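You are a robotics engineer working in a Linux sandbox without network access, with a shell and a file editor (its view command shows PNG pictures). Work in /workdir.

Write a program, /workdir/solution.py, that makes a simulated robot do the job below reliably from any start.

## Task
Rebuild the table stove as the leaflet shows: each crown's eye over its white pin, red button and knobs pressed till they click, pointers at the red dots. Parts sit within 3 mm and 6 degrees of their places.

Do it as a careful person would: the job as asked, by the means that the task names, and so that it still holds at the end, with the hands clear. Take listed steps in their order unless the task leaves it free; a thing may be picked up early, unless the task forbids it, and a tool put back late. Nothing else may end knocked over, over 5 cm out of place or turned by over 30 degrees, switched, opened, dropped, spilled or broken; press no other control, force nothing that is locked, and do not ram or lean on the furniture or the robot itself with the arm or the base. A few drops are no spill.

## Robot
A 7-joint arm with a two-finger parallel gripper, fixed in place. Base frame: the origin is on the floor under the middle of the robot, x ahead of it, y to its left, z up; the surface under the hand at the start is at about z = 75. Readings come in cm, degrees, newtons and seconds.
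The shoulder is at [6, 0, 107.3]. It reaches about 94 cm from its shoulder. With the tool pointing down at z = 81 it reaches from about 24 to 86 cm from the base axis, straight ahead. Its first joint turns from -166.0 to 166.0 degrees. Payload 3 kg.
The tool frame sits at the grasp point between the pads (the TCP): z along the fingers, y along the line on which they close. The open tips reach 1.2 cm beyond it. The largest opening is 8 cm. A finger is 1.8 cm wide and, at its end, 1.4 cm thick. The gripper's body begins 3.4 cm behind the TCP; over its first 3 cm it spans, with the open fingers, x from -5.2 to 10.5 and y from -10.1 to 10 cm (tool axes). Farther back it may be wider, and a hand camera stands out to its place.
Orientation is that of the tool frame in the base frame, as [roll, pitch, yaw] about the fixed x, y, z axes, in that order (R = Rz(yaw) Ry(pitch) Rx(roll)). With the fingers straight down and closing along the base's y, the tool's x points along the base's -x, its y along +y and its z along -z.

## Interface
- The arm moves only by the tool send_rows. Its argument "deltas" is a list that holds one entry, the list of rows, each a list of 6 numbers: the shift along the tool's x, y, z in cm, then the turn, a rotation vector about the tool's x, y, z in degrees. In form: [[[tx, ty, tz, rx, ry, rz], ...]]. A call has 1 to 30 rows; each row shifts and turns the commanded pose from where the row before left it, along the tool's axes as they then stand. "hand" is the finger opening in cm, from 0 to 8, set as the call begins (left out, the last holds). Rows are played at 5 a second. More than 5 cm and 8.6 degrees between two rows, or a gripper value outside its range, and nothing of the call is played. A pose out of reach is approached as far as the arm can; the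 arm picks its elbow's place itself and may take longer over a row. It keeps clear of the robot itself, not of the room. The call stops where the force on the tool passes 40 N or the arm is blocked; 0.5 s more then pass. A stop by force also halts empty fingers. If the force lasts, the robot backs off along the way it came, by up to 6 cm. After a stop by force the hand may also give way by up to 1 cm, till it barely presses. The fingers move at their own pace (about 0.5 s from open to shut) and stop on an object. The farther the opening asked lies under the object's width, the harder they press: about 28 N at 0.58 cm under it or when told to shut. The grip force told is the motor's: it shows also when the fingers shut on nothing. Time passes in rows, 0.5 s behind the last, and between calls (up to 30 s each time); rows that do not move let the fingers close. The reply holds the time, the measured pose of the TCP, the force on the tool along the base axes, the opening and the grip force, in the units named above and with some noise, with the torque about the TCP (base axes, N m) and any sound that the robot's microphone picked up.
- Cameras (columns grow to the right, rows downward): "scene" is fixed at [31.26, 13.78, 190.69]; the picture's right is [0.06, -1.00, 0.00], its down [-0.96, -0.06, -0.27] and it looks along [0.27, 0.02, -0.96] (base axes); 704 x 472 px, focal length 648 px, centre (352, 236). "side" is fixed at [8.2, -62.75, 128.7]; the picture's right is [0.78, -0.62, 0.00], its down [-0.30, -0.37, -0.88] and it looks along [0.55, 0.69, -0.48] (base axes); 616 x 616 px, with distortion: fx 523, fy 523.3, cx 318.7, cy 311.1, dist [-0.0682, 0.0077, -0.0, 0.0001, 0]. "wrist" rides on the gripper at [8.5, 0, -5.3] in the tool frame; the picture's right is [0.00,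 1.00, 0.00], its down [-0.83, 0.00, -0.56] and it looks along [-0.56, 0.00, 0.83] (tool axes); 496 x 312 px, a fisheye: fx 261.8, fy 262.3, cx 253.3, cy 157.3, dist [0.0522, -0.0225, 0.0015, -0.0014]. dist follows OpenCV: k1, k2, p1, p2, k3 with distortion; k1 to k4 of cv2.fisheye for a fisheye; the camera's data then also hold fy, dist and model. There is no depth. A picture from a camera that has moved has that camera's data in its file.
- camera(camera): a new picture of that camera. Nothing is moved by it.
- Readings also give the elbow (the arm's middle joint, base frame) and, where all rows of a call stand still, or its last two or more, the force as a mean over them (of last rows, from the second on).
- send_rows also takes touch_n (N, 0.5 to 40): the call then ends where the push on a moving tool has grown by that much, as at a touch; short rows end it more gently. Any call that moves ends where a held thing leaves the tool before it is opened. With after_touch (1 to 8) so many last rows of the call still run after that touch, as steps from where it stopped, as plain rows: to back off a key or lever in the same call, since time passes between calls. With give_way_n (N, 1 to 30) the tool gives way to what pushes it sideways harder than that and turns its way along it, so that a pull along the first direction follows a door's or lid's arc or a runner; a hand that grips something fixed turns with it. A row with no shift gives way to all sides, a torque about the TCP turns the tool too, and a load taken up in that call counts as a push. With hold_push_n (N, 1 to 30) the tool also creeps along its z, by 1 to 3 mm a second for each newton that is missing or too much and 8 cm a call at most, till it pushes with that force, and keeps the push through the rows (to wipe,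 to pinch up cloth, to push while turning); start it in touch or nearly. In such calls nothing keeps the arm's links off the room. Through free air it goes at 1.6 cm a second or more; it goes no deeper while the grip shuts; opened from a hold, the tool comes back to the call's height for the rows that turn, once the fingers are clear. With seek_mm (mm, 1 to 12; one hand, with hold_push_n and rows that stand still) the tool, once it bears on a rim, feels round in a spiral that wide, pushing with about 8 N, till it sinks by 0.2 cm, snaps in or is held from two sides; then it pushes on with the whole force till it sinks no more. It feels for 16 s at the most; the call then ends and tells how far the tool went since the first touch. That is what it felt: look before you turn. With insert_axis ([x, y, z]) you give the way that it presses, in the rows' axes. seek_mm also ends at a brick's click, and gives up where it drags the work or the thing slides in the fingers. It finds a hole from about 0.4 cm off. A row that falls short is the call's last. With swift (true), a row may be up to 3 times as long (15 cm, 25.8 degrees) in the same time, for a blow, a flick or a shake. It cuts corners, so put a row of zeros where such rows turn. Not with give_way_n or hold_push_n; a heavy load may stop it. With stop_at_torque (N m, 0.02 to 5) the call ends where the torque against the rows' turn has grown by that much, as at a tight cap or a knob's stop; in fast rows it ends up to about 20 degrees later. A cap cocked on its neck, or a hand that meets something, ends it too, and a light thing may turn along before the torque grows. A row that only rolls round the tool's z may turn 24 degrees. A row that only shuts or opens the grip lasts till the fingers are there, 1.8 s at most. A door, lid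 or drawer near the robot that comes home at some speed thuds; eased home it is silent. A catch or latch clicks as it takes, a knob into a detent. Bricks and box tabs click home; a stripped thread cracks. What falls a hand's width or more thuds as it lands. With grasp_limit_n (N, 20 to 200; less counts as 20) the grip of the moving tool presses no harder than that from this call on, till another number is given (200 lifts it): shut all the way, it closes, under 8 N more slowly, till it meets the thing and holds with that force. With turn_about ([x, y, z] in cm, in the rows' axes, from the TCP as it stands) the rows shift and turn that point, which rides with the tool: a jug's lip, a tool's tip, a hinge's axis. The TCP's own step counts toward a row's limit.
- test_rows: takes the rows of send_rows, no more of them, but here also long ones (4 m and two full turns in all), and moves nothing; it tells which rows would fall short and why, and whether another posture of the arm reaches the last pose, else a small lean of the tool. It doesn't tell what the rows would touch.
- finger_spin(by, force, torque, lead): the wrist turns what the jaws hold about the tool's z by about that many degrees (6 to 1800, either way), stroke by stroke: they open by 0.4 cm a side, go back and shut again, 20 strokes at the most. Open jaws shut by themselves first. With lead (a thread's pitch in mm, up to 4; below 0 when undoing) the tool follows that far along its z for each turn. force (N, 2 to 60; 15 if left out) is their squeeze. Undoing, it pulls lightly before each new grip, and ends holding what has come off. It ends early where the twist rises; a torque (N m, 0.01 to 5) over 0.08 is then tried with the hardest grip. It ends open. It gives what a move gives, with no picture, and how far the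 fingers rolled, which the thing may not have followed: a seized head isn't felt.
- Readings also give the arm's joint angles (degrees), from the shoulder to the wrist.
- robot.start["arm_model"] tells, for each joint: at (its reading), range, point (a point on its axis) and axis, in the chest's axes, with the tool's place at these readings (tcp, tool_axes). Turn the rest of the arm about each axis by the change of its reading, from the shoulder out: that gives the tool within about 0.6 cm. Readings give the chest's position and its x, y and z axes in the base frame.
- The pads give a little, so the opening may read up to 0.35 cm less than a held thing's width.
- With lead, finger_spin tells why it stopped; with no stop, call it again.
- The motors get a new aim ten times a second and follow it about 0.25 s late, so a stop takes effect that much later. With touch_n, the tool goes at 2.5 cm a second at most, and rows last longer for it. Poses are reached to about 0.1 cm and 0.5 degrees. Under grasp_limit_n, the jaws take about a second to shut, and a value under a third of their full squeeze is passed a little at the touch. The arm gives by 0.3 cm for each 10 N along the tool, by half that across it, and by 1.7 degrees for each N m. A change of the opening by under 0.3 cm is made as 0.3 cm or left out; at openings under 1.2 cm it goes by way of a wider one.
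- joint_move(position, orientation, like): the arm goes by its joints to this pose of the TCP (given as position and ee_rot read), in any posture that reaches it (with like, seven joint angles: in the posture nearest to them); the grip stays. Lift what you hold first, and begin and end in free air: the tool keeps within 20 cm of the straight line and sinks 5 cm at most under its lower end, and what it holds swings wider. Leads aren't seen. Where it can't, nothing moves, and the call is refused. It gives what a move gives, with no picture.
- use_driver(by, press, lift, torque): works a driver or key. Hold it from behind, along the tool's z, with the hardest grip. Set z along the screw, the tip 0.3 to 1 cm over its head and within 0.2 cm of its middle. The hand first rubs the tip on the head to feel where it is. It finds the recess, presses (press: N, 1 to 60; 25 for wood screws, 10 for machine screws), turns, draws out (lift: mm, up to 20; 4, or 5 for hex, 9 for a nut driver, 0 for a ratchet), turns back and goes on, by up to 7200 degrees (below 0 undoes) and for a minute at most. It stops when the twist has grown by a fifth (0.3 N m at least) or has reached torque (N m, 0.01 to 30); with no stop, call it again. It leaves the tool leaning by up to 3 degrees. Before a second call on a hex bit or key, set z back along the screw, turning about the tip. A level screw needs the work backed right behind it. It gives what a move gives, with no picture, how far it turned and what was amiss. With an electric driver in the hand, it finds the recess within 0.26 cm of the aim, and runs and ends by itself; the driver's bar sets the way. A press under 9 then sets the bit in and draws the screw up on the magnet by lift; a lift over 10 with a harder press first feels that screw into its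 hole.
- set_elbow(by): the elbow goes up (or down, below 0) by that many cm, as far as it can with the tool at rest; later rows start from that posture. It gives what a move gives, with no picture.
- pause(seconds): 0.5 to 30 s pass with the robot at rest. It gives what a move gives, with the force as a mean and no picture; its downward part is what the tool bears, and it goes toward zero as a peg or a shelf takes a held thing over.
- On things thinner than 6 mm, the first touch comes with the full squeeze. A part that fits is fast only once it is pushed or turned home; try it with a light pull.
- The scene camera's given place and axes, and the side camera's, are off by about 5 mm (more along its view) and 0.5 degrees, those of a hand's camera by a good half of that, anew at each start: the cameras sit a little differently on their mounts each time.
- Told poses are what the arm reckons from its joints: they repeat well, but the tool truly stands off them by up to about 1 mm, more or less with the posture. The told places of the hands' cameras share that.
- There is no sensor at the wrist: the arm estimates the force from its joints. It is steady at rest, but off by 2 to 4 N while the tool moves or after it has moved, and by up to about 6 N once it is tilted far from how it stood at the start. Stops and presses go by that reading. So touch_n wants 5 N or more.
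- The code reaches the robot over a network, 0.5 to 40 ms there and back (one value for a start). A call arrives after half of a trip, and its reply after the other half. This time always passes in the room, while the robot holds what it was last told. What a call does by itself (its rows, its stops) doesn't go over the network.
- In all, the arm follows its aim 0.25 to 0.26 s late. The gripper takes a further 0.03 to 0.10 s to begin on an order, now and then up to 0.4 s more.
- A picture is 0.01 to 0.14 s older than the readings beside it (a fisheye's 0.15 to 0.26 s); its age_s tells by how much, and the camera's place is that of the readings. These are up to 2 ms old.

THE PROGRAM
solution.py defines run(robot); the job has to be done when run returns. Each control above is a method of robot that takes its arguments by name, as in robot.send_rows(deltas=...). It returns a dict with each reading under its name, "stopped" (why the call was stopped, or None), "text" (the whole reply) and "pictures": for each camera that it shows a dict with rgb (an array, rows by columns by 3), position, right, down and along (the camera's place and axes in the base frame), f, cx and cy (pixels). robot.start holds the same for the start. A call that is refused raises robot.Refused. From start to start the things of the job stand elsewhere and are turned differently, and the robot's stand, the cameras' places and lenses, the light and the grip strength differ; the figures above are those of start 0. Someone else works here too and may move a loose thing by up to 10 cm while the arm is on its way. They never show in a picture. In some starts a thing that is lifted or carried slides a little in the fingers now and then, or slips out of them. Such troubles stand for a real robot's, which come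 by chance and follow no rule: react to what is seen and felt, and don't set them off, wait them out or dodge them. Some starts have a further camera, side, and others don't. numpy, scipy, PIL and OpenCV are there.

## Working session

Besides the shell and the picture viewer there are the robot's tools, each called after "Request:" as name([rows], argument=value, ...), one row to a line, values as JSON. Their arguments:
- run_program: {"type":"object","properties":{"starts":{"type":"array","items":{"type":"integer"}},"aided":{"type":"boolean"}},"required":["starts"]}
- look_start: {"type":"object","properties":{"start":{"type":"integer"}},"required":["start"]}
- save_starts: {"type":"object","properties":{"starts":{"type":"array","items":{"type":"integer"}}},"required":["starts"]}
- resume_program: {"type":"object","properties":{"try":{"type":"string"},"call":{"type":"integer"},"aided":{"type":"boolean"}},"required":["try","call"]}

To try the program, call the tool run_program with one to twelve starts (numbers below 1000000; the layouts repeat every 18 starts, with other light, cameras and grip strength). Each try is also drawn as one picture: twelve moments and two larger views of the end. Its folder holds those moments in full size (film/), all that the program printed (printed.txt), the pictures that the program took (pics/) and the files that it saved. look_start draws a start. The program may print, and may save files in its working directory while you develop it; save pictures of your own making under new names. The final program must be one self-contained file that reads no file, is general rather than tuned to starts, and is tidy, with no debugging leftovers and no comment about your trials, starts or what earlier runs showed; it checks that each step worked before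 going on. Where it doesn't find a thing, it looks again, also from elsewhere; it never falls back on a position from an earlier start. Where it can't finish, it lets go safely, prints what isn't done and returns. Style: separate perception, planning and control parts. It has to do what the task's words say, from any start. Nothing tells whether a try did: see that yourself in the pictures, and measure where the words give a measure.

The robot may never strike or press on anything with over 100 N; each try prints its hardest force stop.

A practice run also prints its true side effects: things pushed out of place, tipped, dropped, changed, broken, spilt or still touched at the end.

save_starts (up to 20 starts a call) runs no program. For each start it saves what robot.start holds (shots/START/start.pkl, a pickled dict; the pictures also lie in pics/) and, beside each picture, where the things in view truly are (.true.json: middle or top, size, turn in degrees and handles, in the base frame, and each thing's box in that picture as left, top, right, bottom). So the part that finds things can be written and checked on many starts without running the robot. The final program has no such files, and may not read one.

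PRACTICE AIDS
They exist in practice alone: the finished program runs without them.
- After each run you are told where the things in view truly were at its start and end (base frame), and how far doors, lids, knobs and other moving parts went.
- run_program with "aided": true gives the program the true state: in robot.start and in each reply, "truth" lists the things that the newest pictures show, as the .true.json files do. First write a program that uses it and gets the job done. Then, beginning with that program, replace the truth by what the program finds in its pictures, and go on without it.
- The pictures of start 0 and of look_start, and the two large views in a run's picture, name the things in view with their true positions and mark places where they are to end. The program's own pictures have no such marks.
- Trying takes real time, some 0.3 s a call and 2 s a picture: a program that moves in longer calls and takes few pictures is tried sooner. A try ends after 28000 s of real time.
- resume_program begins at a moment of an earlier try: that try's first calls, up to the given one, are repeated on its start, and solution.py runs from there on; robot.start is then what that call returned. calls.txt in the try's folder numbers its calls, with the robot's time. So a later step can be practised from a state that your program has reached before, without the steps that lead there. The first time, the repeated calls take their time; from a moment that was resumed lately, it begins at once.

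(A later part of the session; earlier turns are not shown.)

```bash
cd /workdir && cat build.sh && wc -l src/*.py && cat src/0_head.py src/a_geometry.py src/b_models.py src/c_camera.py
```

```text
#!/bin/bash
cd /workdir
python - "$@" <<'P'
import glob,sys
parts=[open(f).read().strip('\n') for f in sorted(glob.glob('src/*.py'))]
if len(sys.argv)>1: parts.append(open('dev/tail.py').read())
open('solution.py','w').write('\n\n\n'.join(parts)+'\n')
P
python -c "
import time;t=time.time()
import solution;print('import',round(time.time()-t,1))"
   17 src/0_head.py
  270 src/a_geometry.py
  142 src/b_models.py
  231 src/c_camera.py
  283 src/d_perception.py
  318 src/e_planning.py
  103 src/f_control.py
  406 src/g_task.py
 1770 total
"""Rebuild the table stove in the leaflet's order.

The things are found by fitting edge models to the pictures of the scene camera
and the wrist camera.  Each part is taken with a grasp that also suits its seat,
measured in the hand, seated by touch and checked by sight.
"""

import copy
import functools
import itertools
import math
from typing import NamedTuple

import cv2
import numpy as np
from numpy.lib.stride_tricks import sliding_window_view
from scipy.spatial.transform import Rotation
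# ============================================================================
# Geometry: rigid poses and solids (lengths in cm, poses as 4 x 4 matrices)
# ============================================================================

UP = np.array([0.0, 0.0, 1.0])


def pose(position=(0, 0, 0), rotation=None):
    T = np.eye(4)
    T[:3, 3] = position
    if rotation is not None:
        T[:3, :3] = rotation
    return T


def shift(x=0.0, y=0.0, z=0.0):
    return pose((x, y, z))


def turn(axis, degrees):
    """Rotation about the coordinate axis "x", "y" or "z"."""
    c, s = math.cos(math.radians(degrees)), math.sin(math.radians(degrees))
    i, j = {"x": (1, 2), "y": (2, 0), "z": (0, 1)}[axis]
    T = np.eye(4)
    T[i, i], T[i, j], T[j, i], T[j, j] = c, -s, s, c
    return T


def twist(vector):
    """Pose from a shift and a rotation vector in radians."""
    return pose(vector[:3], Rotation.from_rotvec(vector[3:]).as_matrix())


def untwist(T):
    return np.r_[T[:3, 3], Rotation.from_matrix(T[:3, :3]).as_rotvec()]


def inverse(T):
    return pose(-T[:3, :3].T @ T[:3, 3], T[:3, :3].T)


def carry(T, points):
    return np.asarray(points) @ T[:3, :3].T + T[:3, 3]


def unit(v):
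    return v / (np.linalg.norm(v, axis=-1, keepdims=True) + 1e-12)


def gap(A, B):
    """Distance (cm) and angle (degrees) between two poses."""
    d = untwist(inverse(A) @ B)
    return np.linalg.norm(d[:3]), math.degrees(np.linalg.norm(d[3:]))


def angle_between(a, b):
    return math.degrees(math.acos(np.clip(unit(a) @ unit(b), -1, 1)))


def lean_of(T):
    return angle_between(T[:3, 2], UP)


def yaw_of(T):
    return math.degrees(math.atan2(T[1, 0] - T[0, 1], T[0, 0] + T[1, 1]))


def wrap(degrees, period=360.0):
    return (degrees + period / 2) % period - period / 2


def blend(A, B, share):
    return A @ twist(untwist(inverse(A) @ B) * share)


def spread(length, step):
    """Evenly spaced shares of an interval, about one step apart."""
    n = max(1, int(length / step + 0.6))
    return (np.arange(n) + 0.5) / n


class Solid:
    """A piece of a model, placed by `frame`.

    `tone` tells whether its outline is darker (-1) or lighter (+1) than what
    lies behind it (0: either); `trust` weighs its edges in a fit.  `edges`
    gives rows of point, tangent, outward direction and an outline flag.
    """

    def __init__(self, frame, tone, trust):
        self.frame = np.eye(4) if frame is None else frame
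        self.back = inverse(self.frame)
        self.tone, self.trust = tone, trust


class Lathe(Solid):
    """A turned solid; its (radius, height) profile runs counter-clockwise."""

    def __init__(self, profile, frame=None, tone=0, trust=1.0, creases=()):
        super().__init__(frame, tone, trust)
        self.start = np.array(profile, float)
        self.run = np.roll(self.start, -1, axis=0) - self.start
        self.normal = unit(self.run[:, ::-1] * [1, -1])
        self.creases = creases
        low, high = self.start[:, 1].min(), self.start[:, 1].max()
        self.middle = np.array([0, 0, (low + high) / 2])
        self.bound = math.hypot(self.start[:, 0].max(), (high - low) / 2)

    def edges(self, eye, step):
        rows = []
        for k, (r, z) in enumerate(self.start):
            if r > 0:
                rows.append(self._rim(k, r, z, eye, step))
            if abs(self.run[k, 1]) > 1e-6 and r + self.run[k, 0] / 2 > 0:
                rows.append(self._limbs(k, eye, step))
        return np.vstack(rows)

    def _rim(self, k, r, z, eye, step):
        a = 2 * np.pi * spread(max(2 * np.pi * r, 10 * step), step)
        radial = np.c_[np.cos(a), np.sin(a), 0 * a]
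        point = radial * r + UP * z
        n0, n1 = (radial * n[0] + UP * n[1] for n in (self.normal[k - 1], self.normal[k]))
        front0, front1 = (np.sum(n * (eye - point), axis=1) > 0 for n in (n0, n1))
        outline = front0 != front1
        keep = outline | (front0 & front1 & (k in self.creases))
        along = np.c_[-radial[:, 1], radial[:, 0], 0 * a]
        return np.c_[point, along, unit(n0 + n1), outline][keep]

    def _limbs(self, k, eye, step):
        (r, z), (nr, nz) = self.start[k], self.normal[k]
        cosine = (nr * r + nz * (z - eye[2])) / (nr * math.hypot(*eye[:2]) + 1e-9)
        length = np.linalg.norm(self.run[k])
        if abs(cosine) >= 1 or nr < 0 or length < step / 2:
            return np.empty((0, 10))
        rows, share = [], spread(length, step)[:, None]
        for side in (-1, 1):
            a = math.atan2(eye[1], eye[0]) + side * math.acos(cosine)
            radial = np.array([math.cos(a), math.sin(a), 0])
            run = radial * self.run[k, 0] + UP * self.run[k, 1]
            rest = np.r_[unit(run), radial * nr + UP * nz, 1]
            rows.append(np.c_[radial * r + UP * z + share * run, np.tile(rest, (len(share), 1))])
        return np.vstack(rows)

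    def hides(self, points, eye):
        """Which points the solid hides from the eye."""
        p, d = points[:, :, None], (eye - points)[:, :, None]
        (r0, z0), (dr, dz) = self.start.T, self.run.T
        dz = np.where(np.abs(dz) < 1e-4, 1e-4, dz)
        a, b = r0 + dr / dz * (p[:, 2] - z0), dr / dz * d[:, 2]
        qa = d[:, 0] ** 2 + d[:, 1] ** 2 - b * b
        qb = p[:, 0] * d[:, 0] + p[:, 1] * d[:, 1] - a * b
        square = qb * qb - qa * (p[:, 0] ** 2 + p[:, 1] ** 2 - a * a)
        root = np.sqrt(np.maximum(square, 0))
        hit = np.zeros(len(points), bool)
        for sign in (-1, 1):
            t = (sign * root - qb) / (qa + 1e-12)
            share = (p[:, 2] + t * d[:, 2] - z0) / dz
            hit |= ((square > 0) & (t > 0) & (t < 1) & (share >= 0) & (share <= 1)).any(axis=1)
        return hit

    def distance(self, points):
        """Signed distance of points from the surface."""
        q = np.c_[np.hypot(points[:, 0], points[:, 1]), points[:, 2]][:, None] - self.start
        share = np.clip((q * self.run).sum(2) / (self.run ** 2).sum(1), 0, 1)
        far = np.linalg.norm(q - share[:, :, None] * self.run, axis=2)
        far[:, self.start[:, 0] + self.run[:, 0] / 2 <= 0] = np.inf
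        rise = q[:, :, 1] / np.where(self.run[:, 1] == 0, 1e-12, self.run[:, 1])
        crossings = ((rise >= 0) & (rise < 1) & (q[:, :, 0] < rise * self.run[:, 0])).sum(1)
        return far.min(1) * np.where(crossings % 2, -1, 1)

    def skin(self, step):
        """Points spread over the surface."""
        rows = []
        for start, run in zip(self.start, self.run):
            count = math.ceil(np.linalg.norm(run) / step)
            for r, z in start + np.arange(count)[:, None] / count * run:
                a = 2 * np.pi * spread(2 * np.pi * r + step, step)
                rows.append(np.c_[r * np.cos(a), r * np.sin(a), z + 0 * a])
        return np.vstack(rows)


class Box(Solid):
    """A box between two corners of its frame."""

    def __init__(self, low, high, frame=None, tone=0, trust=1.0, creases=False):
        super().__init__(frame, tone, trust)
        self.middle = (np.array(high, float) + low) / 2
        self.half = np.abs(np.array(high, float) - low) / 2
        self.bound = np.linalg.norm(self.half)
        self.creases = creases

    def edges(self, eye, step):
        rows, axes = [np.empty((0, 10))], np.eye(3)
        for k, si, sj in itertools.product(range(3), (-1, 1), (-1, 1)):
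            i, j = (k + 1) % 3, (k + 2) % 3
            out = si * axes[i] + sj * axes[j]
            centre = self.middle + out * self.half
            front_i, front_j = si * (eye - centre)[i] > 0, sj * (eye - centre)[j] > 0
            outline = front_i != front_j
            if (outline or (front_i and self.creases)) and self.half[k] > step / 4:
                offset = (2 * spread(2 * self.half[k], step) - 1)[:, None] * self.half[k]
                rest = np.r_[axes[k], unit(out), outline]
                rows.append(np.c_[centre + offset * axes[k], np.tile(rest, (len(offset), 1))])
        return np.vstack(rows)

    def hides(self, points, eye):
        d = eye - points
        d[np.abs(d) < 1e-9] = 1e-9
        t0, t1 = (self.middle - self.half - points) / d, (self.middle + self.half - points) / d
        enter, leave = np.minimum(t0, t1).max(1), np.maximum(t0, t1).min(1)
        return (enter < leave) & (leave > 0) & (enter < 1)

    def distance(self, points):
        q = np.abs(points - self.middle) - self.half

    def skin(self, step):
        ticks = [np.linspace(-1, 1, math.ceil(2 * h / step) + 1) for h in self.half]
        grid = np.stack(np.meshgrid(*ticks), -1).reshape(-1, 3)
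        return self.middle + grid[np.abs(grid).max(1) > 0.999] * self.half


def disc(radius, low, high, **look):
    return Lathe([(0, low), (radius, low), (radius, high), (0, high)], **look)


def tube(inner, outer, low, high, **look):
    return Lathe([(inner, low), (outer, low), (outer, high), (inner, high)], **look)


class Model:
    """Solids that move as one."""

    def __init__(self, solids):
        self.solids = solids
        self.centres = np.array([carry(s.frame, s.middle) for s in solids])
        self.bounds = np.array([s.bound for s in solids])
        self.bound = (np.linalg.norm(self.centres, axis=1) + self.bounds).max()

    def edges(self, eye, step):
        """Edge samples facing the eye: point, tangent, outward, tone, trust."""
        rows = []
        for s in self.solids:
            if s.trust > 0:
                e, R = s.edges(carry(s.back, eye), step), s.frame[:3, :3]
                rows.append(np.c_[carry(s.frame, e[:, :3]), e[:, 3:6] @ R.T, e[:, 6:9] @ R.T,
                                  e[:, 9] * s.tone, s.trust * (0.5 + 0.5 * e[:, 9])])
        return np.vstack(rows)

    def hides(self, points, eye):
        hidden = np.zeros(len(points), bool)
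        rays, offsets = unit(points - eye), self.centres - eye
        aside = (offsets ** 2).sum(1) - (rays @ offsets.T) ** 2
        for s, near in zip(self.solids, (aside < self.bounds ** 2).T):
            near = near & ~hidden
            if near.any():
                hidden[near] = s.hides(carry(s.back, points[near]), carry(s.back, eye))
        return hidden

    def distance(self, points, limit):
        """Distance of each point from the model, up to a limit."""
        least = np.full(len(points), float(limit))
        for s, centre in zip(self.solids, self.centres):
            near = ((points - centre) ** 2).sum(1) < (s.bound + limit) ** 2
            if near.any():
                least[near] = np.minimum(least[near], s.distance(carry(s.back, points[near])))
        return least

    def skin(self, step):
        return np.vstack([carry(s.frame, s.skin(step)) for s in self.solids])
# ============================================================================
# Models: the stove, its parts, the things around it and the hand
# ============================================================================
# The stove's frame lies in the middle of its top, y towards the burners.  A
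# part's frame lies in the middle of its foot, y towards its eye or pointer.

TABLE_LEVEL = 75.0
STOVE_HALF, STOVE_HEIGHT = np.array([18.0, 12.0]), 5.55
BOARD_HALF, BOARD_HEIGHT = np.array([43.0, 16.5]), 1.2
LARGE_BURNER, SMALL_BURNER = shift(-8.8, 3.3), shift(8.8, 3.3)
KNOB_SPINDLES, BUTTON_SPINDLE = (shift(-8.8, -8.4), shift(8.8, -8.4)), shift(0, -8.4)
QUARTERS = [turn("z", angle) for angle in (45, 135, 225, 315)]


def burner(frame, cup, bore, pin):
    cup_profile = [(bore, 0.4), (cup, 0.4), (cup, 1.4), (bore, 1.4)]
    return [disc(3.9, 0, 0.4, frame=frame, tone=-1),
            Lathe(cup_profile, frame, trust=0.6, creases=(2, 3)),
            disc(0.22, 0.4, 2.0, frame=frame @ shift(y=pin), trust=0.6),
            *(tube(0.475, 0.8, 0, 0.7, frame=frame @ q @ shift(7), tone=-1) for q in QUARTERS)]


def spindle(frame, height):
    return Lathe([(0, 0), (0.3, 0), (0.3, height - 0.1), (0.2, height), (0, height)], frame, tone=-1)


def dial(frame):
    dots = ((90, 2.75, 0.46), (150, 2.55, 0.27), (185, 2.55, 0.2), (220, 2.55, 0.155))
    return [spindle(frame, 1.4),
            *(disc(r, 0, 0.02, frame=frame @ turn("z", a) @ shift(d), tone=-1) for a, d, r in dots)]


def slab(half, low, high, **look):
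    return Box((*-half, low), (*half, high), **look)


FITTINGS = Model([*burner(LARGE_BURNER, 2.2, 1.6, 3.3), *burner(SMALL_BURNER, 1.8, 1.21, 2.6),
                  *dial(KNOB_SPINDLES[0]), *dial(KNOB_SPINDLES[1]), spindle(BUTTON_SPINDLE, 1.0)])
STOVE_BODY = Model([slab(STOVE_HALF, -STOVE_HEIGHT, 0), Box((10.3, 12, -4), (11.7, 13.8, -1.6), trust=0)])
STOVE_SKETCH = Model([*FITTINGS.solids, slab(STOVE_HALF, -0.4, -0.1)])
BOARD = Model([slab(BOARD_HALF, -BOARD_HEIGHT, 0)])
LEAFLET = Model([Box((-21, 0, -0.2), (21, 31, 0), turn("x", 62))])


def ring_solids():
    profile = [(4.07, 0), (5.15, 0), (5.965, 1.55), (5.71, 1.55), (4.93, 0.25), (4.07, 0.25)]
    return [Lathe(profile, creases=(2, 3, 4, 5))]


def crown_solids(radius, spigot, hole, eye):
    profile = [(0, 0), (spigot, 0), (spigot, 0.9), (radius, 0.9), (radius, 1.3), (radius - 0.025, 2.1),
               (hole, 2.1), (hole, 1.3), (0, 1.3)]
    return [Lathe(profile, creases=(6,)), tube(0.34, 0.66, 0.88, 1.3, frame=shift(y=eye), trust=2.0)]


def lid_solids(radius, spigot):
    profile = [(0, 0), (spigot, 0), (spigot, 0.7), (radius, 0.7), (radius, 1.39), (radius - 0.5, 1.48), (0, 1.5)]
    return [Lathe(profile)]


def support_solids():
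    posts = [disc(0.335, 0, 4.62, frame=q @ shift(7.02), tone=-1) for q in QUARTERS]
    arms = [disc(0.34, 3.67, 7, frame=q @ shift(z=4.28) @ turn("y", 90), tone=-1) for q in QUARTERS]
    return [tube(6.75, 7.25, 1.7, 2.34, tone=-1), *posts, *arms]


def knob_solids():
    return [disc(1.8, 0, 0.8, tone=-1),
            Box((-0.6, -1.7, 0.8), (0.6, 1.7, 1.5), tone=-1, trust=0.3),
            Box((-0.55, -1.68, 1.5), (0.55, 1.68, 2.5), tone=-1),
            Box((-0.18, 0.3, 2.53), (0.18, 1.55, 2.55), tone=1, trust=3.0)]


def button_solids():
    profile = [(0.38, 0), (0.895, 0), (0.895, 1.62), (0.7, 1.8), (0, 1.8), (0, 1.0), (0.3, 1.0), (0.3, 0.1)]
    return [Lathe(profile, creases=(0,))]


def is_neutral(r, g, b):
    return np.abs(r - b) < 0.2 * (r + b) + 6


def is_brass(r, g, b):
    return (g - b > 0.36 * (g + b)) & (r - g < 0.27 * (r + g)) & (r > g)


def is_red(r, g, b):
    return r - g > 0.29 * (r + g)


class Kind:
    """A kind of part: its shape and colour, and after how many degrees it looks the same (0: round)."""

    def __init__(self, name, solids, hue, period=0):
        self.name, self.hue, self.period = name, hue, period
        self.model, self.core = Model(solids), Model(solids[:1])
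        self.cloud = self.model.skin(0.35)
        self.middle = self.core.centres[0]
        self.radius = np.hypot(*self.core.skin(1).T[:2]).max()


RING = Kind("drip ring", ring_solids(), is_neutral)
LARGE_CROWN = Kind("large crown", crown_solids(2.8, 1.47, 1.25, 3.3), is_brass, 360)
SMALL_CROWN = Kind("small crown", crown_solids(2.1, 1.07, 0.86, 2.6), is_brass, 360)
LARGE_LID = Kind("large lid", lid_solids(2.79, 1.15), is_neutral)
SMALL_LID = Kind("small lid", lid_solids(2.09, 0.77), is_neutral)
SUPPORT = Kind("pan support", support_solids(), is_neutral, 90)
KNOB = Kind("knob", knob_solids(), is_neutral, 360)
BUTTON = Kind("red button", button_solids(), is_red)

LEAFLET_STEPS = [
    ("left drip ring", RING, LARGE_BURNER), ("right drip ring", RING, SMALL_BURNER),
    ("large crown", LARGE_CROWN, LARGE_BURNER @ shift(z=0.5)),
    ("small crown", SMALL_CROWN, SMALL_BURNER @ shift(z=0.5)),
    ("large lid", LARGE_LID, LARGE_BURNER @ shift(z=1.9)),
    ("small lid", SMALL_LID, SMALL_BURNER @ shift(z=1.9)),
    ("left pan support", SUPPORT, LARGE_BURNER), ("right pan support", SUPPORT, SMALL_BURNER),
    ("left knob", KNOB, KNOB_SPINDLES[0]), ("right knob", KNOB, KNOB_SPINDLES[1]),
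    ("red button", BUTTON, BUTTON_SPINDLE)]


@functools.cache
def fingers(opening):
    sides = [(s * opening / 2, s) for s in (-1, 1)]
    return Model([*(Box((-0.9, y, -0.6), (0.9, y + 1.4 * s, 1.2)) for y, s in sides),
                  *(Box((-1.05, y + 0.8 * s, -3.4), (1.05, y + 2.65 * s, -0.6)) for y, s in sides)])


def finger_shadow(opening):
    """The fingers with a margin, for masking them out of pictures."""
    sides = [(s * opening / 2, s) for s in (-1, 1)]
    return Model([*(Box((-1.0, y - 0.1 * s, -1.2), (1.0, y + 1.55 * s, 1.3)) for y, s in sides),
                  *(Box((-1.2, y + 0.3 * s, -4.0), (1.2, y + 2.9 * s, -0.8)) for y, s in sides)])


PALM = Model([Box((-2.05, -10.2, -6.5), (2.05, 10.2, -3.4)),
              Box((-2.5, -10.3, -13.5), (2.5, 10.3, -6.5)),
              Box((-5.2, -1.5, -8.3), (-2.5, 1.5, -4.6)),
              Box((-1.4, -1.4, -2.7), (1.4, 1.4, 0.2), shift(8.6, 0, -5.45) @ turn("y", -34.3)),
              Box((2.5, -0.6, -9.8), (9, 0.6, -6.5)),
              Box((-3.7, -9.5, -14.5), (3.7, 0, -10.3)),
              disc(4.7, -30, -10.3)])
# ============================================================================
# Perception: pictures, and fitting a model's edges to them
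# ============================================================================

GAMMA = 2.2
EDGE_NOISE = 0.6
GREY_AND_HUES = np.array([[1 / 3, 0.6, 0.35], [1 / 3, 0.0, -0.7], [1 / 3, -0.6, 0.35]], np.float32)


class View:
    """A picture, the camera that took it, and what is known to block it."""

    def __init__(self, picture, correction=None):
        self.rgb = np.asarray(picture["rgb"], np.float32)
        self.told = pose(picture["position"],
                         Rotation.from_matrix(np.column_stack(
                             [picture["right"], picture["down"], picture["along"]])).as_matrix())
        self.place(self.told if correction is None else self.told @ correction)
        self.focal = np.array([picture["f"], picture.get("fy", picture["f"])])
        self.centre = np.array([picture["cx"], picture["cy"]]) - 0.5
        self.fisheye = picture.get("model") == "fisheye"
        self.dist = np.r_[picture.get("dist", []), np.zeros(5)][:5]
        self.blockers, self.fields = [], {}
        self.signal = cv2.GaussianBlur((self.rgb / 255) ** GAMMA, (0, 0), 0.7) @ GREY_AND_HUES
        grey = cv2.GaussianBlur(self.rgb.mean(2), (0, 0), 0.7)
        self.grain = float(np.median(np.abs(np.diff(grey, axis=1)))) + 0.15

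    def place(self, frame):
        self.frame, self.back, self.eye = frame, inverse(frame), frame[:3, 3]

    def behind(self, bodies):
        """The same view with further bodies, as (model, pose), in the way."""
        view = copy.copy(self)
        view.blockers = [*self.blockers, *bodies]
        return view

    def project(self, points):
        p = carry(self.back, points)
        k = self.dist
        if self.fisheye:
            r = np.hypot(p[..., 0], p[..., 1]) + 1e-9
            t = np.minimum(np.arctan2(r, p[..., 2]), 1.5)
            s = t * t
            scale = t * (1 + s * (k[0] + s * (k[1] + s * (k[2] + s * k[3])))) / r
        else:
            depth = np.maximum(p[..., 2], 1e-3)
            s = np.minimum((p[..., 0] ** 2 + p[..., 1] ** 2) / depth ** 2, 2.0)
            scale = (1 + s * (k[0] + s * (k[1] + s * k[4]))) / depth
        return p[..., :2] * scale[..., None] * self.focal + self.centre

    def contains(self, pixels, margin=4):
        size = np.array(self.rgb.shape[1::-1])
        return ((pixels > margin) & (pixels < size - 1 - margin)).all(axis=-1)

    def sees(self, points):
        seen = self.contains(self.project(points))
        for model, T in self.blockers:
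            if seen.any():
                back = inverse(T)
                seen[seen] = ~model.hides(carry(back, points[seen]), carry(back, self.eye))
        return seen

    def pixel_size(self, point):
        return np.linalg.norm(point - self.eye) / self.focal[0]

    def slide(self, point, offset):
        """The point at the same height whose image lies `offset` pixels further."""
        point, goal = point.copy(), self.project(point) + offset
        for _ in range(4):
            here = self.project(point)
            slope = (self.project(point + 0.1 * np.eye(3)[:2]) - here).T / 0.1
            point[:2] += np.clip(np.linalg.lstsq(slope, goal - here, rcond=None)[0], -20, 20)
        return point

    def field(self, stride):
        """Edge directions at every stride-th pixel, as complex numbers of doubled angle."""
        if stride not in self.fields:
            image = cv2.GaussianBlur(self.rgb, (0, 0), 0.6 * stride)[::stride, ::stride] @ GREY_AND_HUES
            gx, gy = (cv2.Sobel(image, cv2.CV_32F, dx, 1 - dx) / 8 for dx in (1, 0))
            z = ((gx + 1j * gy) ** 2).sum(2)
            z /= np.abs(z) + (2.0 + self.grain / stride) ** 2
            self.fields[stride] = cv2.GaussianBlur(z.real, (0, 0), 0.6) + 1j * cv2.GaussianBlur(z.imag, (0, 0), 0.6)
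        return self.fields[stride]


def sample(image, pixels):
    pixels = np.asarray(pixels, np.float32)
    return cv2.remap(image, pixels, None, cv2.INTER_CUBIC, borderMode=cv2.BORDER_REPLICATE)


class Outline:
    """The edges that a model at pose T shows in a view."""

    def __init__(self, model, T, view, spacing=2.5):
        eye = carry(inverse(T), view.eye)
        e = model.edges(eye, spacing * view.pixel_size(T[:3, 3]))
        lifted = e[:, :3] + 0.02 * e[:, 6:9] + 0.03 * unit(eye - e[:, :3])
        seen = ~model.hides(lifted, eye)
        self.whole = max(1.0, e[seen, 10].sum())
        seen[seen] = view.sees(carry(T, lifted[seen]))
        self.view, e = view, e[seen]
        self.points, self.tone, self.trust = e[:, :3], e[:, 9], e[:, 10]
        pixels = self.pixels(T)
        along, out = (view.project(carry(T, self.points + 0.01 * e[:, k:k + 3])) - pixels for k in (3, 6))
        self.normal = unit(along[:, ::-1] * [1, -1])
        self.normal *= np.where((self.normal * out).sum(1) < 0, -1, 1)[:, None]
        self.merit, self.target = np.zeros(len(e)), pixels
        self.links = [(np.linalg.norm(pixels[k:] - pixels[:-k], axis=1) < (k + 0.6) * spacing)
                      & ((self.normal[k:] * self.normal[:-k]).sum(1) > 0.96) for k in (1, 2)]

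    def pool(self, values):
        """Average each sample's values with those of its neighbours along the edge."""
        total, count = values.copy(), np.ones(len(values))
        for k, linked in enumerate(self.links, 1):
            total[k:][linked] += values[:-k][linked]
            total[:-k][linked] += values[k:][linked]
            count[k:] += linked
            count[:-k] += linked
        return total / count[:, None, None], count[:, None]

    def pixels(self, T):
        return self.view.project(carry(T, self.points))

    def search(self, T, reach):
        """Find the picture's edge across each sample, up to `reach` pixels away."""
        if len(self.points) == 0:
            return self
        offsets = np.arange(-reach - 1.5, reach + 1.51, 0.5)
        pixels, along = self.pixels(T), self.normal[:, ::-1] * [1, -1]
        line = pixels[:, None] + offsets[:, None] * self.normal[:, None]
        left, mid, right = (sample(self.view.signal, line + s * along[:, None]) for s in (-1, 0, 1))
        (profile, count), (across, _) = self.pool((left + mid + right) / 3), self.pool(left - right)
        slope = profile[:, 2:] - profile[:, :-2]
        size = np.linalg.norm(slope, axis=2)
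        skew = np.linalg.norm(across, axis=2)[:, 1:-1] / 2
        level = np.maximum(profile[:, 1:-1, 0], 0.002)
        grey = 255 * level ** (1 / GAMMA)
        contrast = size * grey / (GAMMA * level) / (2 * self.view.grain / np.sqrt(count) + 0.012 * grey)
        merit = contrast ** 2 / (1 + contrast ** 2) * size ** 2 / (size ** 2 + 4 * skew ** 2 + 1e-6)
        merit *= np.where(slope[:, :, 0] * self.tone[:, None] > 0.3 * size, 0.15, 1.0)
        before, at, after = size[:, :-2], size[:, 1:-1], size[:, 2:]
        merit = merit[:, 1:-1] * ((at >= before) & (at > after))
        where = offsets[2:-2] + 0.25 * (before - after) / np.minimum(before - 2 * at + after, -1e-6)
        best = np.argmax(merit * contrast[:, 1:-1] ** 0.3 * np.exp(-(offsets[2:-2] / reach) ** 2), axis=1)
        rows = np.arange(len(best))
        self.merit = merit[rows, best]
        self.target = pixels + np.where(self.merit > 0, where[rows, best], 0)[:, None] * self.normal
        return self

    def misses(self, T):
        return ((self.target - self.pixels(T)) * self.normal).sum(1)

    def slopes(self, T, about):
        """Change of each sample's place across its edge with a twist in the model's frame `about`."""
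        pixels = self.pixels(T)
        by_shift = np.column_stack([
            ((self.view.project(carry(T, self.points + 0.01 * axis)) - pixels) * self.normal).sum(1)
            for axis in about[:3, :3].T]) / 0.01
        return np.c_[by_shift, np.cross(carry(inverse(about), self.points), by_shift)]

    def weights(self, misses, reach):
        return self.trust * self.merit / (1 + (misses / max(0.6 * reach, 0.8)) ** 2) ** 2 / EDGE_NOISE ** 2

    def agreement(self, T):
        return (self.trust * self.merit * np.exp(-(self.misses(T) / 1.0) ** 2)).sum()


class Fit(NamedTuple):
    pose: np.ndarray
    score: float
    doubt: np.ndarray


def by_score(fits):
    return sorted(fits, key=lambda f: -f.score)


def leeway(x, y, z, roll, pitch, yaw):
    """Standard deviations of a pose, in cm and degrees."""
    return np.r_[x, y, z, np.radians([roll, pitch, yaw])]


def rate(model, T, views, least=0.35):
    """Share of the model's visible edges that the pictures confirm."""
    outlines = [Outline(model, T, view).search(T, 1.5) for view in views]
    seen = max(sum(o.trust.sum() for o in outlines), least * min(o.whole for o in outlines))
    return sum(o.agreement(T) for o in outlines) / seen


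def fit(model, guess, views, slack, about=np.eye(4), reaches=(5, 3.5, 2.5, 2, 1.5), least=0.35, start=None):
    """Move the model, within `slack` of the guess, till its edges lie on those of the pictures."""
    T, back = guess if start is None else start, inverse(about)
    for reach in reaches:
        outlines = [Outline(model, T, view).search(T, reach) for view in views]
        slopes = np.vstack([o.slopes(T, about) for o in outlines])
        for _ in range(2):
            misses = [o.misses(T) for o in outlines]
            weighted = slopes.T * np.concatenate([o.weights(m, reach) for o, m in zip(outlines, misses)])
            spread_of_pose = np.linalg.inv(weighted @ slopes + np.diag(slack ** -2.0))
            strain = untwist(back @ inverse(guess) @ T @ about) / slack ** 2
            T = T @ about @ twist(spread_of_pose @ (weighted @ np.concatenate(misses) - strain)) @ back
    return Fit(T, rate(model, T, views, least), np.sqrt(np.diag(spread_of_pose)))


def match(model, T, view, span, stride=1, peaks=1):
    """Slide the model's outline up to `span` cm over the picture; list the best (score, pose)."""
    outline = Outline(model, T, view, 2.5 * stride)
    if len(outline.points) == 0:
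        return [(0.0, T)]
    reach = math.ceil(span / view.pixel_size(T[:3, 3]) / stride)
    windows = sliding_window_view(np.pad(view.field(stride), reach + 1), (2 * reach + 1,) * 2)
    columns, rows = np.round(outline.pixels(T) / stride).astype(int).T + 1
    weights = outline.trust * (outline.normal @ [1, -1j]) ** 2 / max(outline.trust.sum(), 0.6 * outline.whole)
    scores = np.tensordot(weights.astype(np.complex64), windows[rows, columns], 1).real.copy()
    rows, columns = np.nonzero(scores >= cv2.dilate(scores, np.ones((9, 9))))
    found = []
    for k in np.argsort(-scores[rows, columns])[:peaks]:
        offset = (np.array([columns[k], rows[k]]) - reach) * stride
        found.append((float(scores[rows[k], columns[k]]), pose(view.slide(T[:3, 3], offset), T[:3, :3])))
    return found


def best_fits(model, guesses, views, span, slack, stride=1, keep=4, **options):
    """Match each guess, fit the most promising ones and return them, the best first."""
    matched = []
    for guess in guesses:
        scores, poses = zip(*(match(model, guess, view, span, stride)[0] for view in views))
        place = np.average([T[:3, 3] for T in poses], axis=0, weights=np.maximum(scores, 0.01) ** 2)
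        matched.append((sum(scores), pose(place, guess[:3, :3])))
    matched.sort(key=lambda entry: -entry[0])
    return by_score(fit(model, T, views, slack, **options) for _, T in matched[:keep])
```

```bash
cd /workdir && cat src/d_perception.py
```

```text
# ============================================================================
# Perception: what is known of the workplace, and finding its things
# ============================================================================

COARSE = (6, 5, 4, 3, 2, 1.5)
BOUNDS = ((-57, 57), (-42, 30))  # where things are looked for, in the board's frame
FAINT, CREDIBLE, CONVINCING = 0.23, 0.42, 0.56
MOST_DISTINCT_FIRST = (SUPPORT, RING, LARGE_CROWN, SMALL_CROWN, BUTTON, KNOB, LARGE_LID, SMALL_LID)


class Part:
    """A part of the stove: its seat in the stove's frame and where it was last seen."""

    def __init__(self, name, kind, seat):
        self.name, self.kind, self.seat = name, kind, seat
        self.pose, self.seated = None, False


class Workplace:
    def __init__(self):
        self.stove = self.board = self.leaflet = None
        self.parts = [Part(*step) for step in LEAFLET_STEPS]

    def move_stove(self, T):
        for part in self.parts:
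            if part.seated:
                part.pose = T @ inverse(self.stove) @ part.pose
        self.stove = T

    def ground(self, points):
        """Height of the surface under each point: the table, the board or the stove's top."""
        on_board, on_stove = (carry(inverse(T), points) for T in (self.board, self.stove))
        level = TABLE_LEVEL + BOARD_HEIGHT * (np.abs(on_board[..., :2]) < BOARD_HALF).all(-1)
        top = points[..., 2] - on_stove[..., 2] / self.stove[2, 2]
        return np.where((np.abs(on_stove[..., :2]) < STOVE_HALF).all(-1), top, level)

    def flat_on_ground(self, T):
        """The pose nearest to T that stands flat on the surface under it."""
        level = self.ground(T[:3, 3])
        slope = self.stove if level > TABLE_LEVEL + 2 * BOARD_HEIGHT else np.eye(4)
        return pose((*T[:2, 3], level), slope[:3, :3]) @ turn("z", yaw_of(inverse(slope) @ T))

    def onto_ground(self, eye, point, height):
        """Where the ray through a point first comes to `height` over the ground."""
        levels = np.arange(TABLE_LEVEL + 9, TABLE_LEVEL - 0.2, -0.1) + height
        ray = eye + (point - eye) * ((levels - eye[2]) / (point[2] - eye[2]))[:, None]
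        return ray[np.argmax(levels <= self.ground(ray) + height)]

    def part_bodies(self, *without):
        """The (model, pose) of each part whose place is known."""
        return [(p.kind.model, p.pose) for p in self.parts if p not in without and p.pose is not None]

    def seated_bodies(self, without=None):
        return [(p.kind.model, p.pose) for p in self.parts if p is not without and p.seated]

    def fixed_bodies(self, without=None):
        return [(STOVE_BODY, self.stove), (FITTINGS, self.stove), *self.seated_bodies(without)]

    def bodies(self, *without):
        return [(STOVE_BODY, self.stove), (FITTINGS, self.stove), *self.part_bodies(*without)]

    def neighbours(self, part):
        """The loose parts close to a part, the nearest first."""
        apart = {p: gap(p.pose, part.pose)[0] - p.kind.radius - part.kind.radius
                 for p in self.parts if p is not part and p.pose is not None and not p.seated}
        return sorted((p for p in apart if apart[p] < 9), key=apart.get)

    def spots(self, spacing):
        """A grid of points over the part of the table where things may lie."""
        xs, ys = (low + (high - low) * spread(high - low, spacing) for low, high in BOUNDS)
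        return carry(self.board, [(x, y, 0) for x in xs for y in ys])

    def within_bounds(self, point):
        x, y, _ = carry(inverse(self.board), point)
        return BOUNDS[0][0] < x < BOUNDS[0][1] and BOUNDS[1][0] < y < BOUNDS[1][1]

    def taken(self, kind, T, parts):
        """Whether one of the parts already accounts for a thing seen at T."""
        middle = carry(T, kind.middle)
        return any(p.pose is not None and (p.kind is kind or not p.seated)
                   and (p.kind.radius > 5) == (kind.radius > 5)
                   and np.linalg.norm((carry(p.pose, p.kind.middle) - middle)[:2]) < min(kind.radius, 4) + 0.5
                   for p in parts)

    def take_stock(self, view, held=None):
        """Find the loose parts in a picture of the whole table."""
        loose = [p for p in self.parts if not p.seated and p is not held]
        for part in loose:
            part.pose = None
        for kind in MOST_DISTINCT_FIRST:
            parts, poses = [p for p in loose if p.kind is kind], []
            for found in sightings(kind, view, self) if parts else []:
                free = [p for p in parts if p.pose is None]
                if free and found.score > FAINT and not self.taken(kind, found.pose, self.parts):
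                    free[0].pose = found.pose
                    poses.append(found.pose)
            if len(poses) == 2:
                order = min((poses, poses[::-1]), key=lambda order: sum(
                    gap(T, self.stove @ p.seat)[0] ** 2 for T, p in zip(order, parts)))
                parts[0].pose, parts[1].pose = order

    def candidates(self, part, view):
        """Points worth a close look when a part is missing, the best first."""
        others = [p for p in self.parts if p is not part and p.seated]
        found = sightings(part.kind, view, self, 8)
        return [carry(f.pose, part.kind.middle) for f in found if not self.taken(part.kind, f.pose, others)][:4]


def find_stove(view):
    """Search a whole picture for the stove."""
    level = TABLE_LEVEL + BOARD_HEIGHT + STOVE_HEIGHT
    middle = view.eye + view.frame[:3, 2] * (level - view.eye[2]) / view.frame[2, 2]
    guesses = [pose(middle) @ turn("z", yaw) for yaw in range(0, 360, 6)]
    span = 0.4 * np.linalg.norm(middle - view.eye)
    rough = best_fits(STOVE_SKETCH, guesses, [view], span, leeway(3, 3, 2, 2, 2, 10), 4, reaches=COARSE)[0]
    return fit(FITTINGS, rough.pose, [view], leeway(1, 1, 1, 2, 2, 3))


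def find_board(view, stove):
    """The board near the stove; its y axis points away from the robot."""
    view = view.behind([(STOVE_BODY, stove)])
    guesses = [shift(*stove[:2, 3], TABLE_LEVEL + BOARD_HEIGHT) @ turn("z", yaw) for yaw in range(0, 180, 3)]
    found = best_fits(BOARD, guesses, [view], 28, leeway(3, 3, 0.01, 0.002, 0.002, 10), 4, reaches=COARSE)[0]
    facing_away = found.pose[:2, 1] @ found.pose[:2, 3] > 0
    return found if facing_away else found._replace(pose=found.pose @ turn("z", 180))


def leaflet_stand(board):
    """The place right behind the board."""
    return board @ shift(0, BOARD_HALF[1] + 1.5, -BOARD_HEIGHT)


def find_leaflet(view, board):
    guesses = [leaflet_stand(board) @ turn("z", yaw) for yaw in range(-30, 31, 5)]
    return best_fits(LEAFLET, guesses, [view], 12, leeway(3, 3, 0.01, 0.2, 0.002, 10), 3, reaches=COARSE)[0]


def calibrate(views, stove):
    """Fit the stove and the wrist camera's true place on its mount to views from all round."""
    correction = np.eye(4)
    slack = np.r_[leeway(2, 2, 2, 3, 3, 3), leeway(0.2, 0.2, 0.2, 0.3, 0.3, 0.3)]
    for reach in (7, 6, 5, 4, 3, 2.5, 2, 2, 1.5):
        normal, pull = np.diag(slack ** -2.0), np.r_[np.zeros(6), -untwist(correction) / slack[6:] ** 2]
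        for view in views:
            view.place(view.told @ correction)
            outline = Outline(FITTINGS, stove, view).search(stove, reach)
            misses = outline.misses(stove)
            slopes = np.c_[outline.slopes(stove, np.eye(4)), -outline.slopes(stove, inverse(stove) @ view.frame)]
            weighted = slopes.T * outline.weights(misses, reach)
            normal, pull = normal + weighted @ slopes, pull + weighted @ misses
        step = np.linalg.solve(normal, pull)
        stove, correction = stove @ twist(step[:6]), correction @ twist(step[6:])
    for view in views:
        view.place(view.told @ correction)
    return stove, correction


def hue_share(hue, points, views):
    hits = []
    for view in views:
        columns, rows = np.round(view.project(points[view.sees(points)])).astype(int).T
        hits += list(hue(*view.rgb[rows, columns].T))
    return np.mean(hits) if hits else 0.0


def colouring(kind, T, views):
    """From 0 to 1: how well a part at this pose shows its colour."""
    return min(1.0, 2 * hue_share(kind.hue, carry(T, kind.cloud[::1 + len(kind.cloud) // 250]), views))


def isolation(kind, T, view):
    """From 0 to 1: a bright part stands out from its surroundings, unlike a patch of cloth."""
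    if kind.hue is is_neutral:
        return 1.0
    halo = carry(T, kind.middle) + tube(kind.radius + 1.2, kind.radius + 2.5, 0, 0.1).skin(1.2)
    return (1 - hue_share(kind.hue, halo, [view])) ** 3


def colour_patches(kind, view, spots):
    """Points where a picture shows a patch of the part's colour and about its size."""
    mask = kind.hue(*view.rgb.transpose(2, 0, 1)).astype(np.uint8)
    _, _, stats, centres = cv2.connectedComponentsWithStats(mask)
    pixels, points = view.project(spots), []
    for area, centre in zip(stats[1:, cv2.CC_STAT_AREA], centres[1:]):
        k = np.argmin(np.linalg.norm(pixels - centre, axis=1))
        if 0.3 < area * view.pixel_size(spots[k]) ** 2 / (np.pi * kind.radius ** 2) < 2.5:
            points.append(view.slide(spots[k] + kind.middle, centre - view.project(spots[k] + kind.middle)))
    return points


def leaned(degrees, count):
    """Rotations that lean a thing by the given angle in `count` directions."""
    return [turn("z", a) @ turn("x", degrees) @ turn("z", -a) for a in np.arange(count) * 360 / count]


def levelled(T):
    """A round part's pose, turned about its own axis so that its y axis is level."""
    return T @ turn("z", math.degrees(math.atan2(T[2, 1], T[2, 0])))


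def standing_guesses(kind, point, ground):
    """Upright poses at a point; wide parts may hang over an edge."""
    around = point + kind.radius * 0.8 * np.array([T[:3, 0] for T in QUARTERS])
    level = np.median(np.r_[ground(around), ground(point)])
    leans = [np.eye(4), *leaned(6, 6), *leaned(12, 8)] if kind.radius > 5 else [np.eye(4)]
    return [shift(*point[:2], level + kind.middle[2]) @ lean @ pose(-kind.middle) for lean in leans]


def tumbled_guesses(kind, point, ground):
    """Poses at a point that lean, lie or stand on their head."""
    guesses = []
    for degrees in range(18, 181, 18):
        for lean in leaned(degrees, max(1, round(20 * math.sin(math.radians(degrees))))):
            T = lean @ pose(-kind.middle)
            guesses.append(shift(*point[:2], ground(point) - carry(T, kind.cloud)[:, 2].min()) @ T)
    return guesses


def identify(kind, guesses, views, span, keep=3):
    """Fit a part near the guesses: first its round core, then its turn about its own axis."""
    slack, about = leeway(1, 1, 0.5, 4, 4, 8), pose(kind.middle)
    if kind is KNOB:
        guesses = [T @ turn("z", yaw) for T in guesses for yaw in range(0, 360, 15 if len(guesses) < 9 else 45)]
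    shape = kind.model if kind is KNOB else kind.core
    fits = best_fits(shape, guesses, views, span, slack, keep=keep, about=about)
    if kind.period:
        turns = [turn("z", yaw) for yaw in np.arange(0, kind.period, math.degrees(0.3 / kind.radius))]
        fits = [best_fits(kind.model, [f.pose @ T for T in turns], views, 0.3, slack, keep=3, about=about)[0]
                for f in fits[:1 + keep // 4]]
    return by_score(f._replace(score=f.score * colouring(kind, f.pose, views)) for f in fits)[0]


def likely_points(kind, view, workplace, count):
    """Where a picture is most like a kind of part, by its outline and its colour."""
    spacing = 0.2 * (view.eye[2] - TABLE_LEVEL)
    spots = workplace.spots(spacing)
    spots = spots[view.contains(view.project(spots), -20)]
    peaks = [peak for spot in spots for peak in match(kind.core, pose(spot), view, 0.6 * spacing, peaks=6)]
    peaks = sorted(peaks, key=lambda peak: -peak[0])[:30]
    if kind.hue is not is_neutral and len(spots):
        peaks += [(0.6, pose(point - kind.middle)) for point in colour_patches(kind, view, spots)]
    peaks = [(score * (0.1 + colouring(kind, T, [view])) * isolation(kind, T, view), T) for score, T in peaks]
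    points = []
    for _, T in sorted(peaks, key=lambda peak: -peak[0]):
        point = workplace.onto_ground(view.eye, carry(T, kind.middle), kind.middle[2])
        if (workplace.within_bounds(point) and view.behind([(LEAFLET, workplace.leaflet)]).sees(point[None])[0]
                and all(np.linalg.norm(point - p) > 1 + kind.radius / 2 for p in points)):
            points.append(point)
    return points[:count]


def sightings(kind, view, workplace, count=5):
    """Fits of a kind of part at its likeliest places in a picture, the best first."""
    view = view.behind([(STOVE_BODY, workplace.stove)])
    fits = [identify(kind, standing_guesses(kind, point, workplace.ground), [view], 0.8)
            for point in likely_points(kind, view, workplace, count)]
    return by_score(f._replace(score=f.score * isolation(kind, f.pose, view)) for f in fits)


def find_near(part, point, views, workplace):
    """Fit a loose part to close views of a point: flat on the ground if they allow it, else as it lies."""
    kind, ground = part.kind, workplace.ground
    guesses = standing_guesses(kind, point, ground) + ([] if part.pose is None else [part.pose])
    found = identify(kind, guesses, views, 2.0)
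    flat = fit(kind.model, workplace.flat_on_ground(found.pose), views, leeway(0.5, 0.5, 0.08, 0.2, 0.2, 4))
    if flat.score * colouring(kind, flat.pose, views) > 0.92 * found.score:
        found = found._replace(pose=flat.pose)
    if found.score < CONVINCING or kind is BUTTON:
        tumbled = identify(kind, tumbled_guesses(kind, point, ground), views, 2.0, keep=8)
        if tumbled.score > max(found.score + 0.07, CREDIBLE):
            found = tumbled
    return found if kind.period else found._replace(pose=levelled(found.pose))


def find_in_hand(kind, tool, hold, view):
    """Fit a held part; `hold` is the tool's expected pose in the part's frame."""
    slack = leeway(0.25, 0.05, 0.15, 2.5, 6, 2.5) if kind.radius > 5 else leeway(0.2, 0.03, 0.12, 0.7, 4, 1.5)
    slides = [np.eye(4), shift(z=0.4), shift(0.4), shift(-0.4), turn("y", 10), turn("y", -10)]
    if kind.radius > 5:
        slides += [turn(axis, angle) for axis in "xz" for angle in (-12, -6, 6, 12)]
    fits = [fit(kind.model, tool @ slide @ inverse(hold), [view], slack, hold, least=0.2) for slide in slides]
    best = by_score(fits)[0]
    return best if best.score > fits[0].score + 0.04 else fits[0]
```

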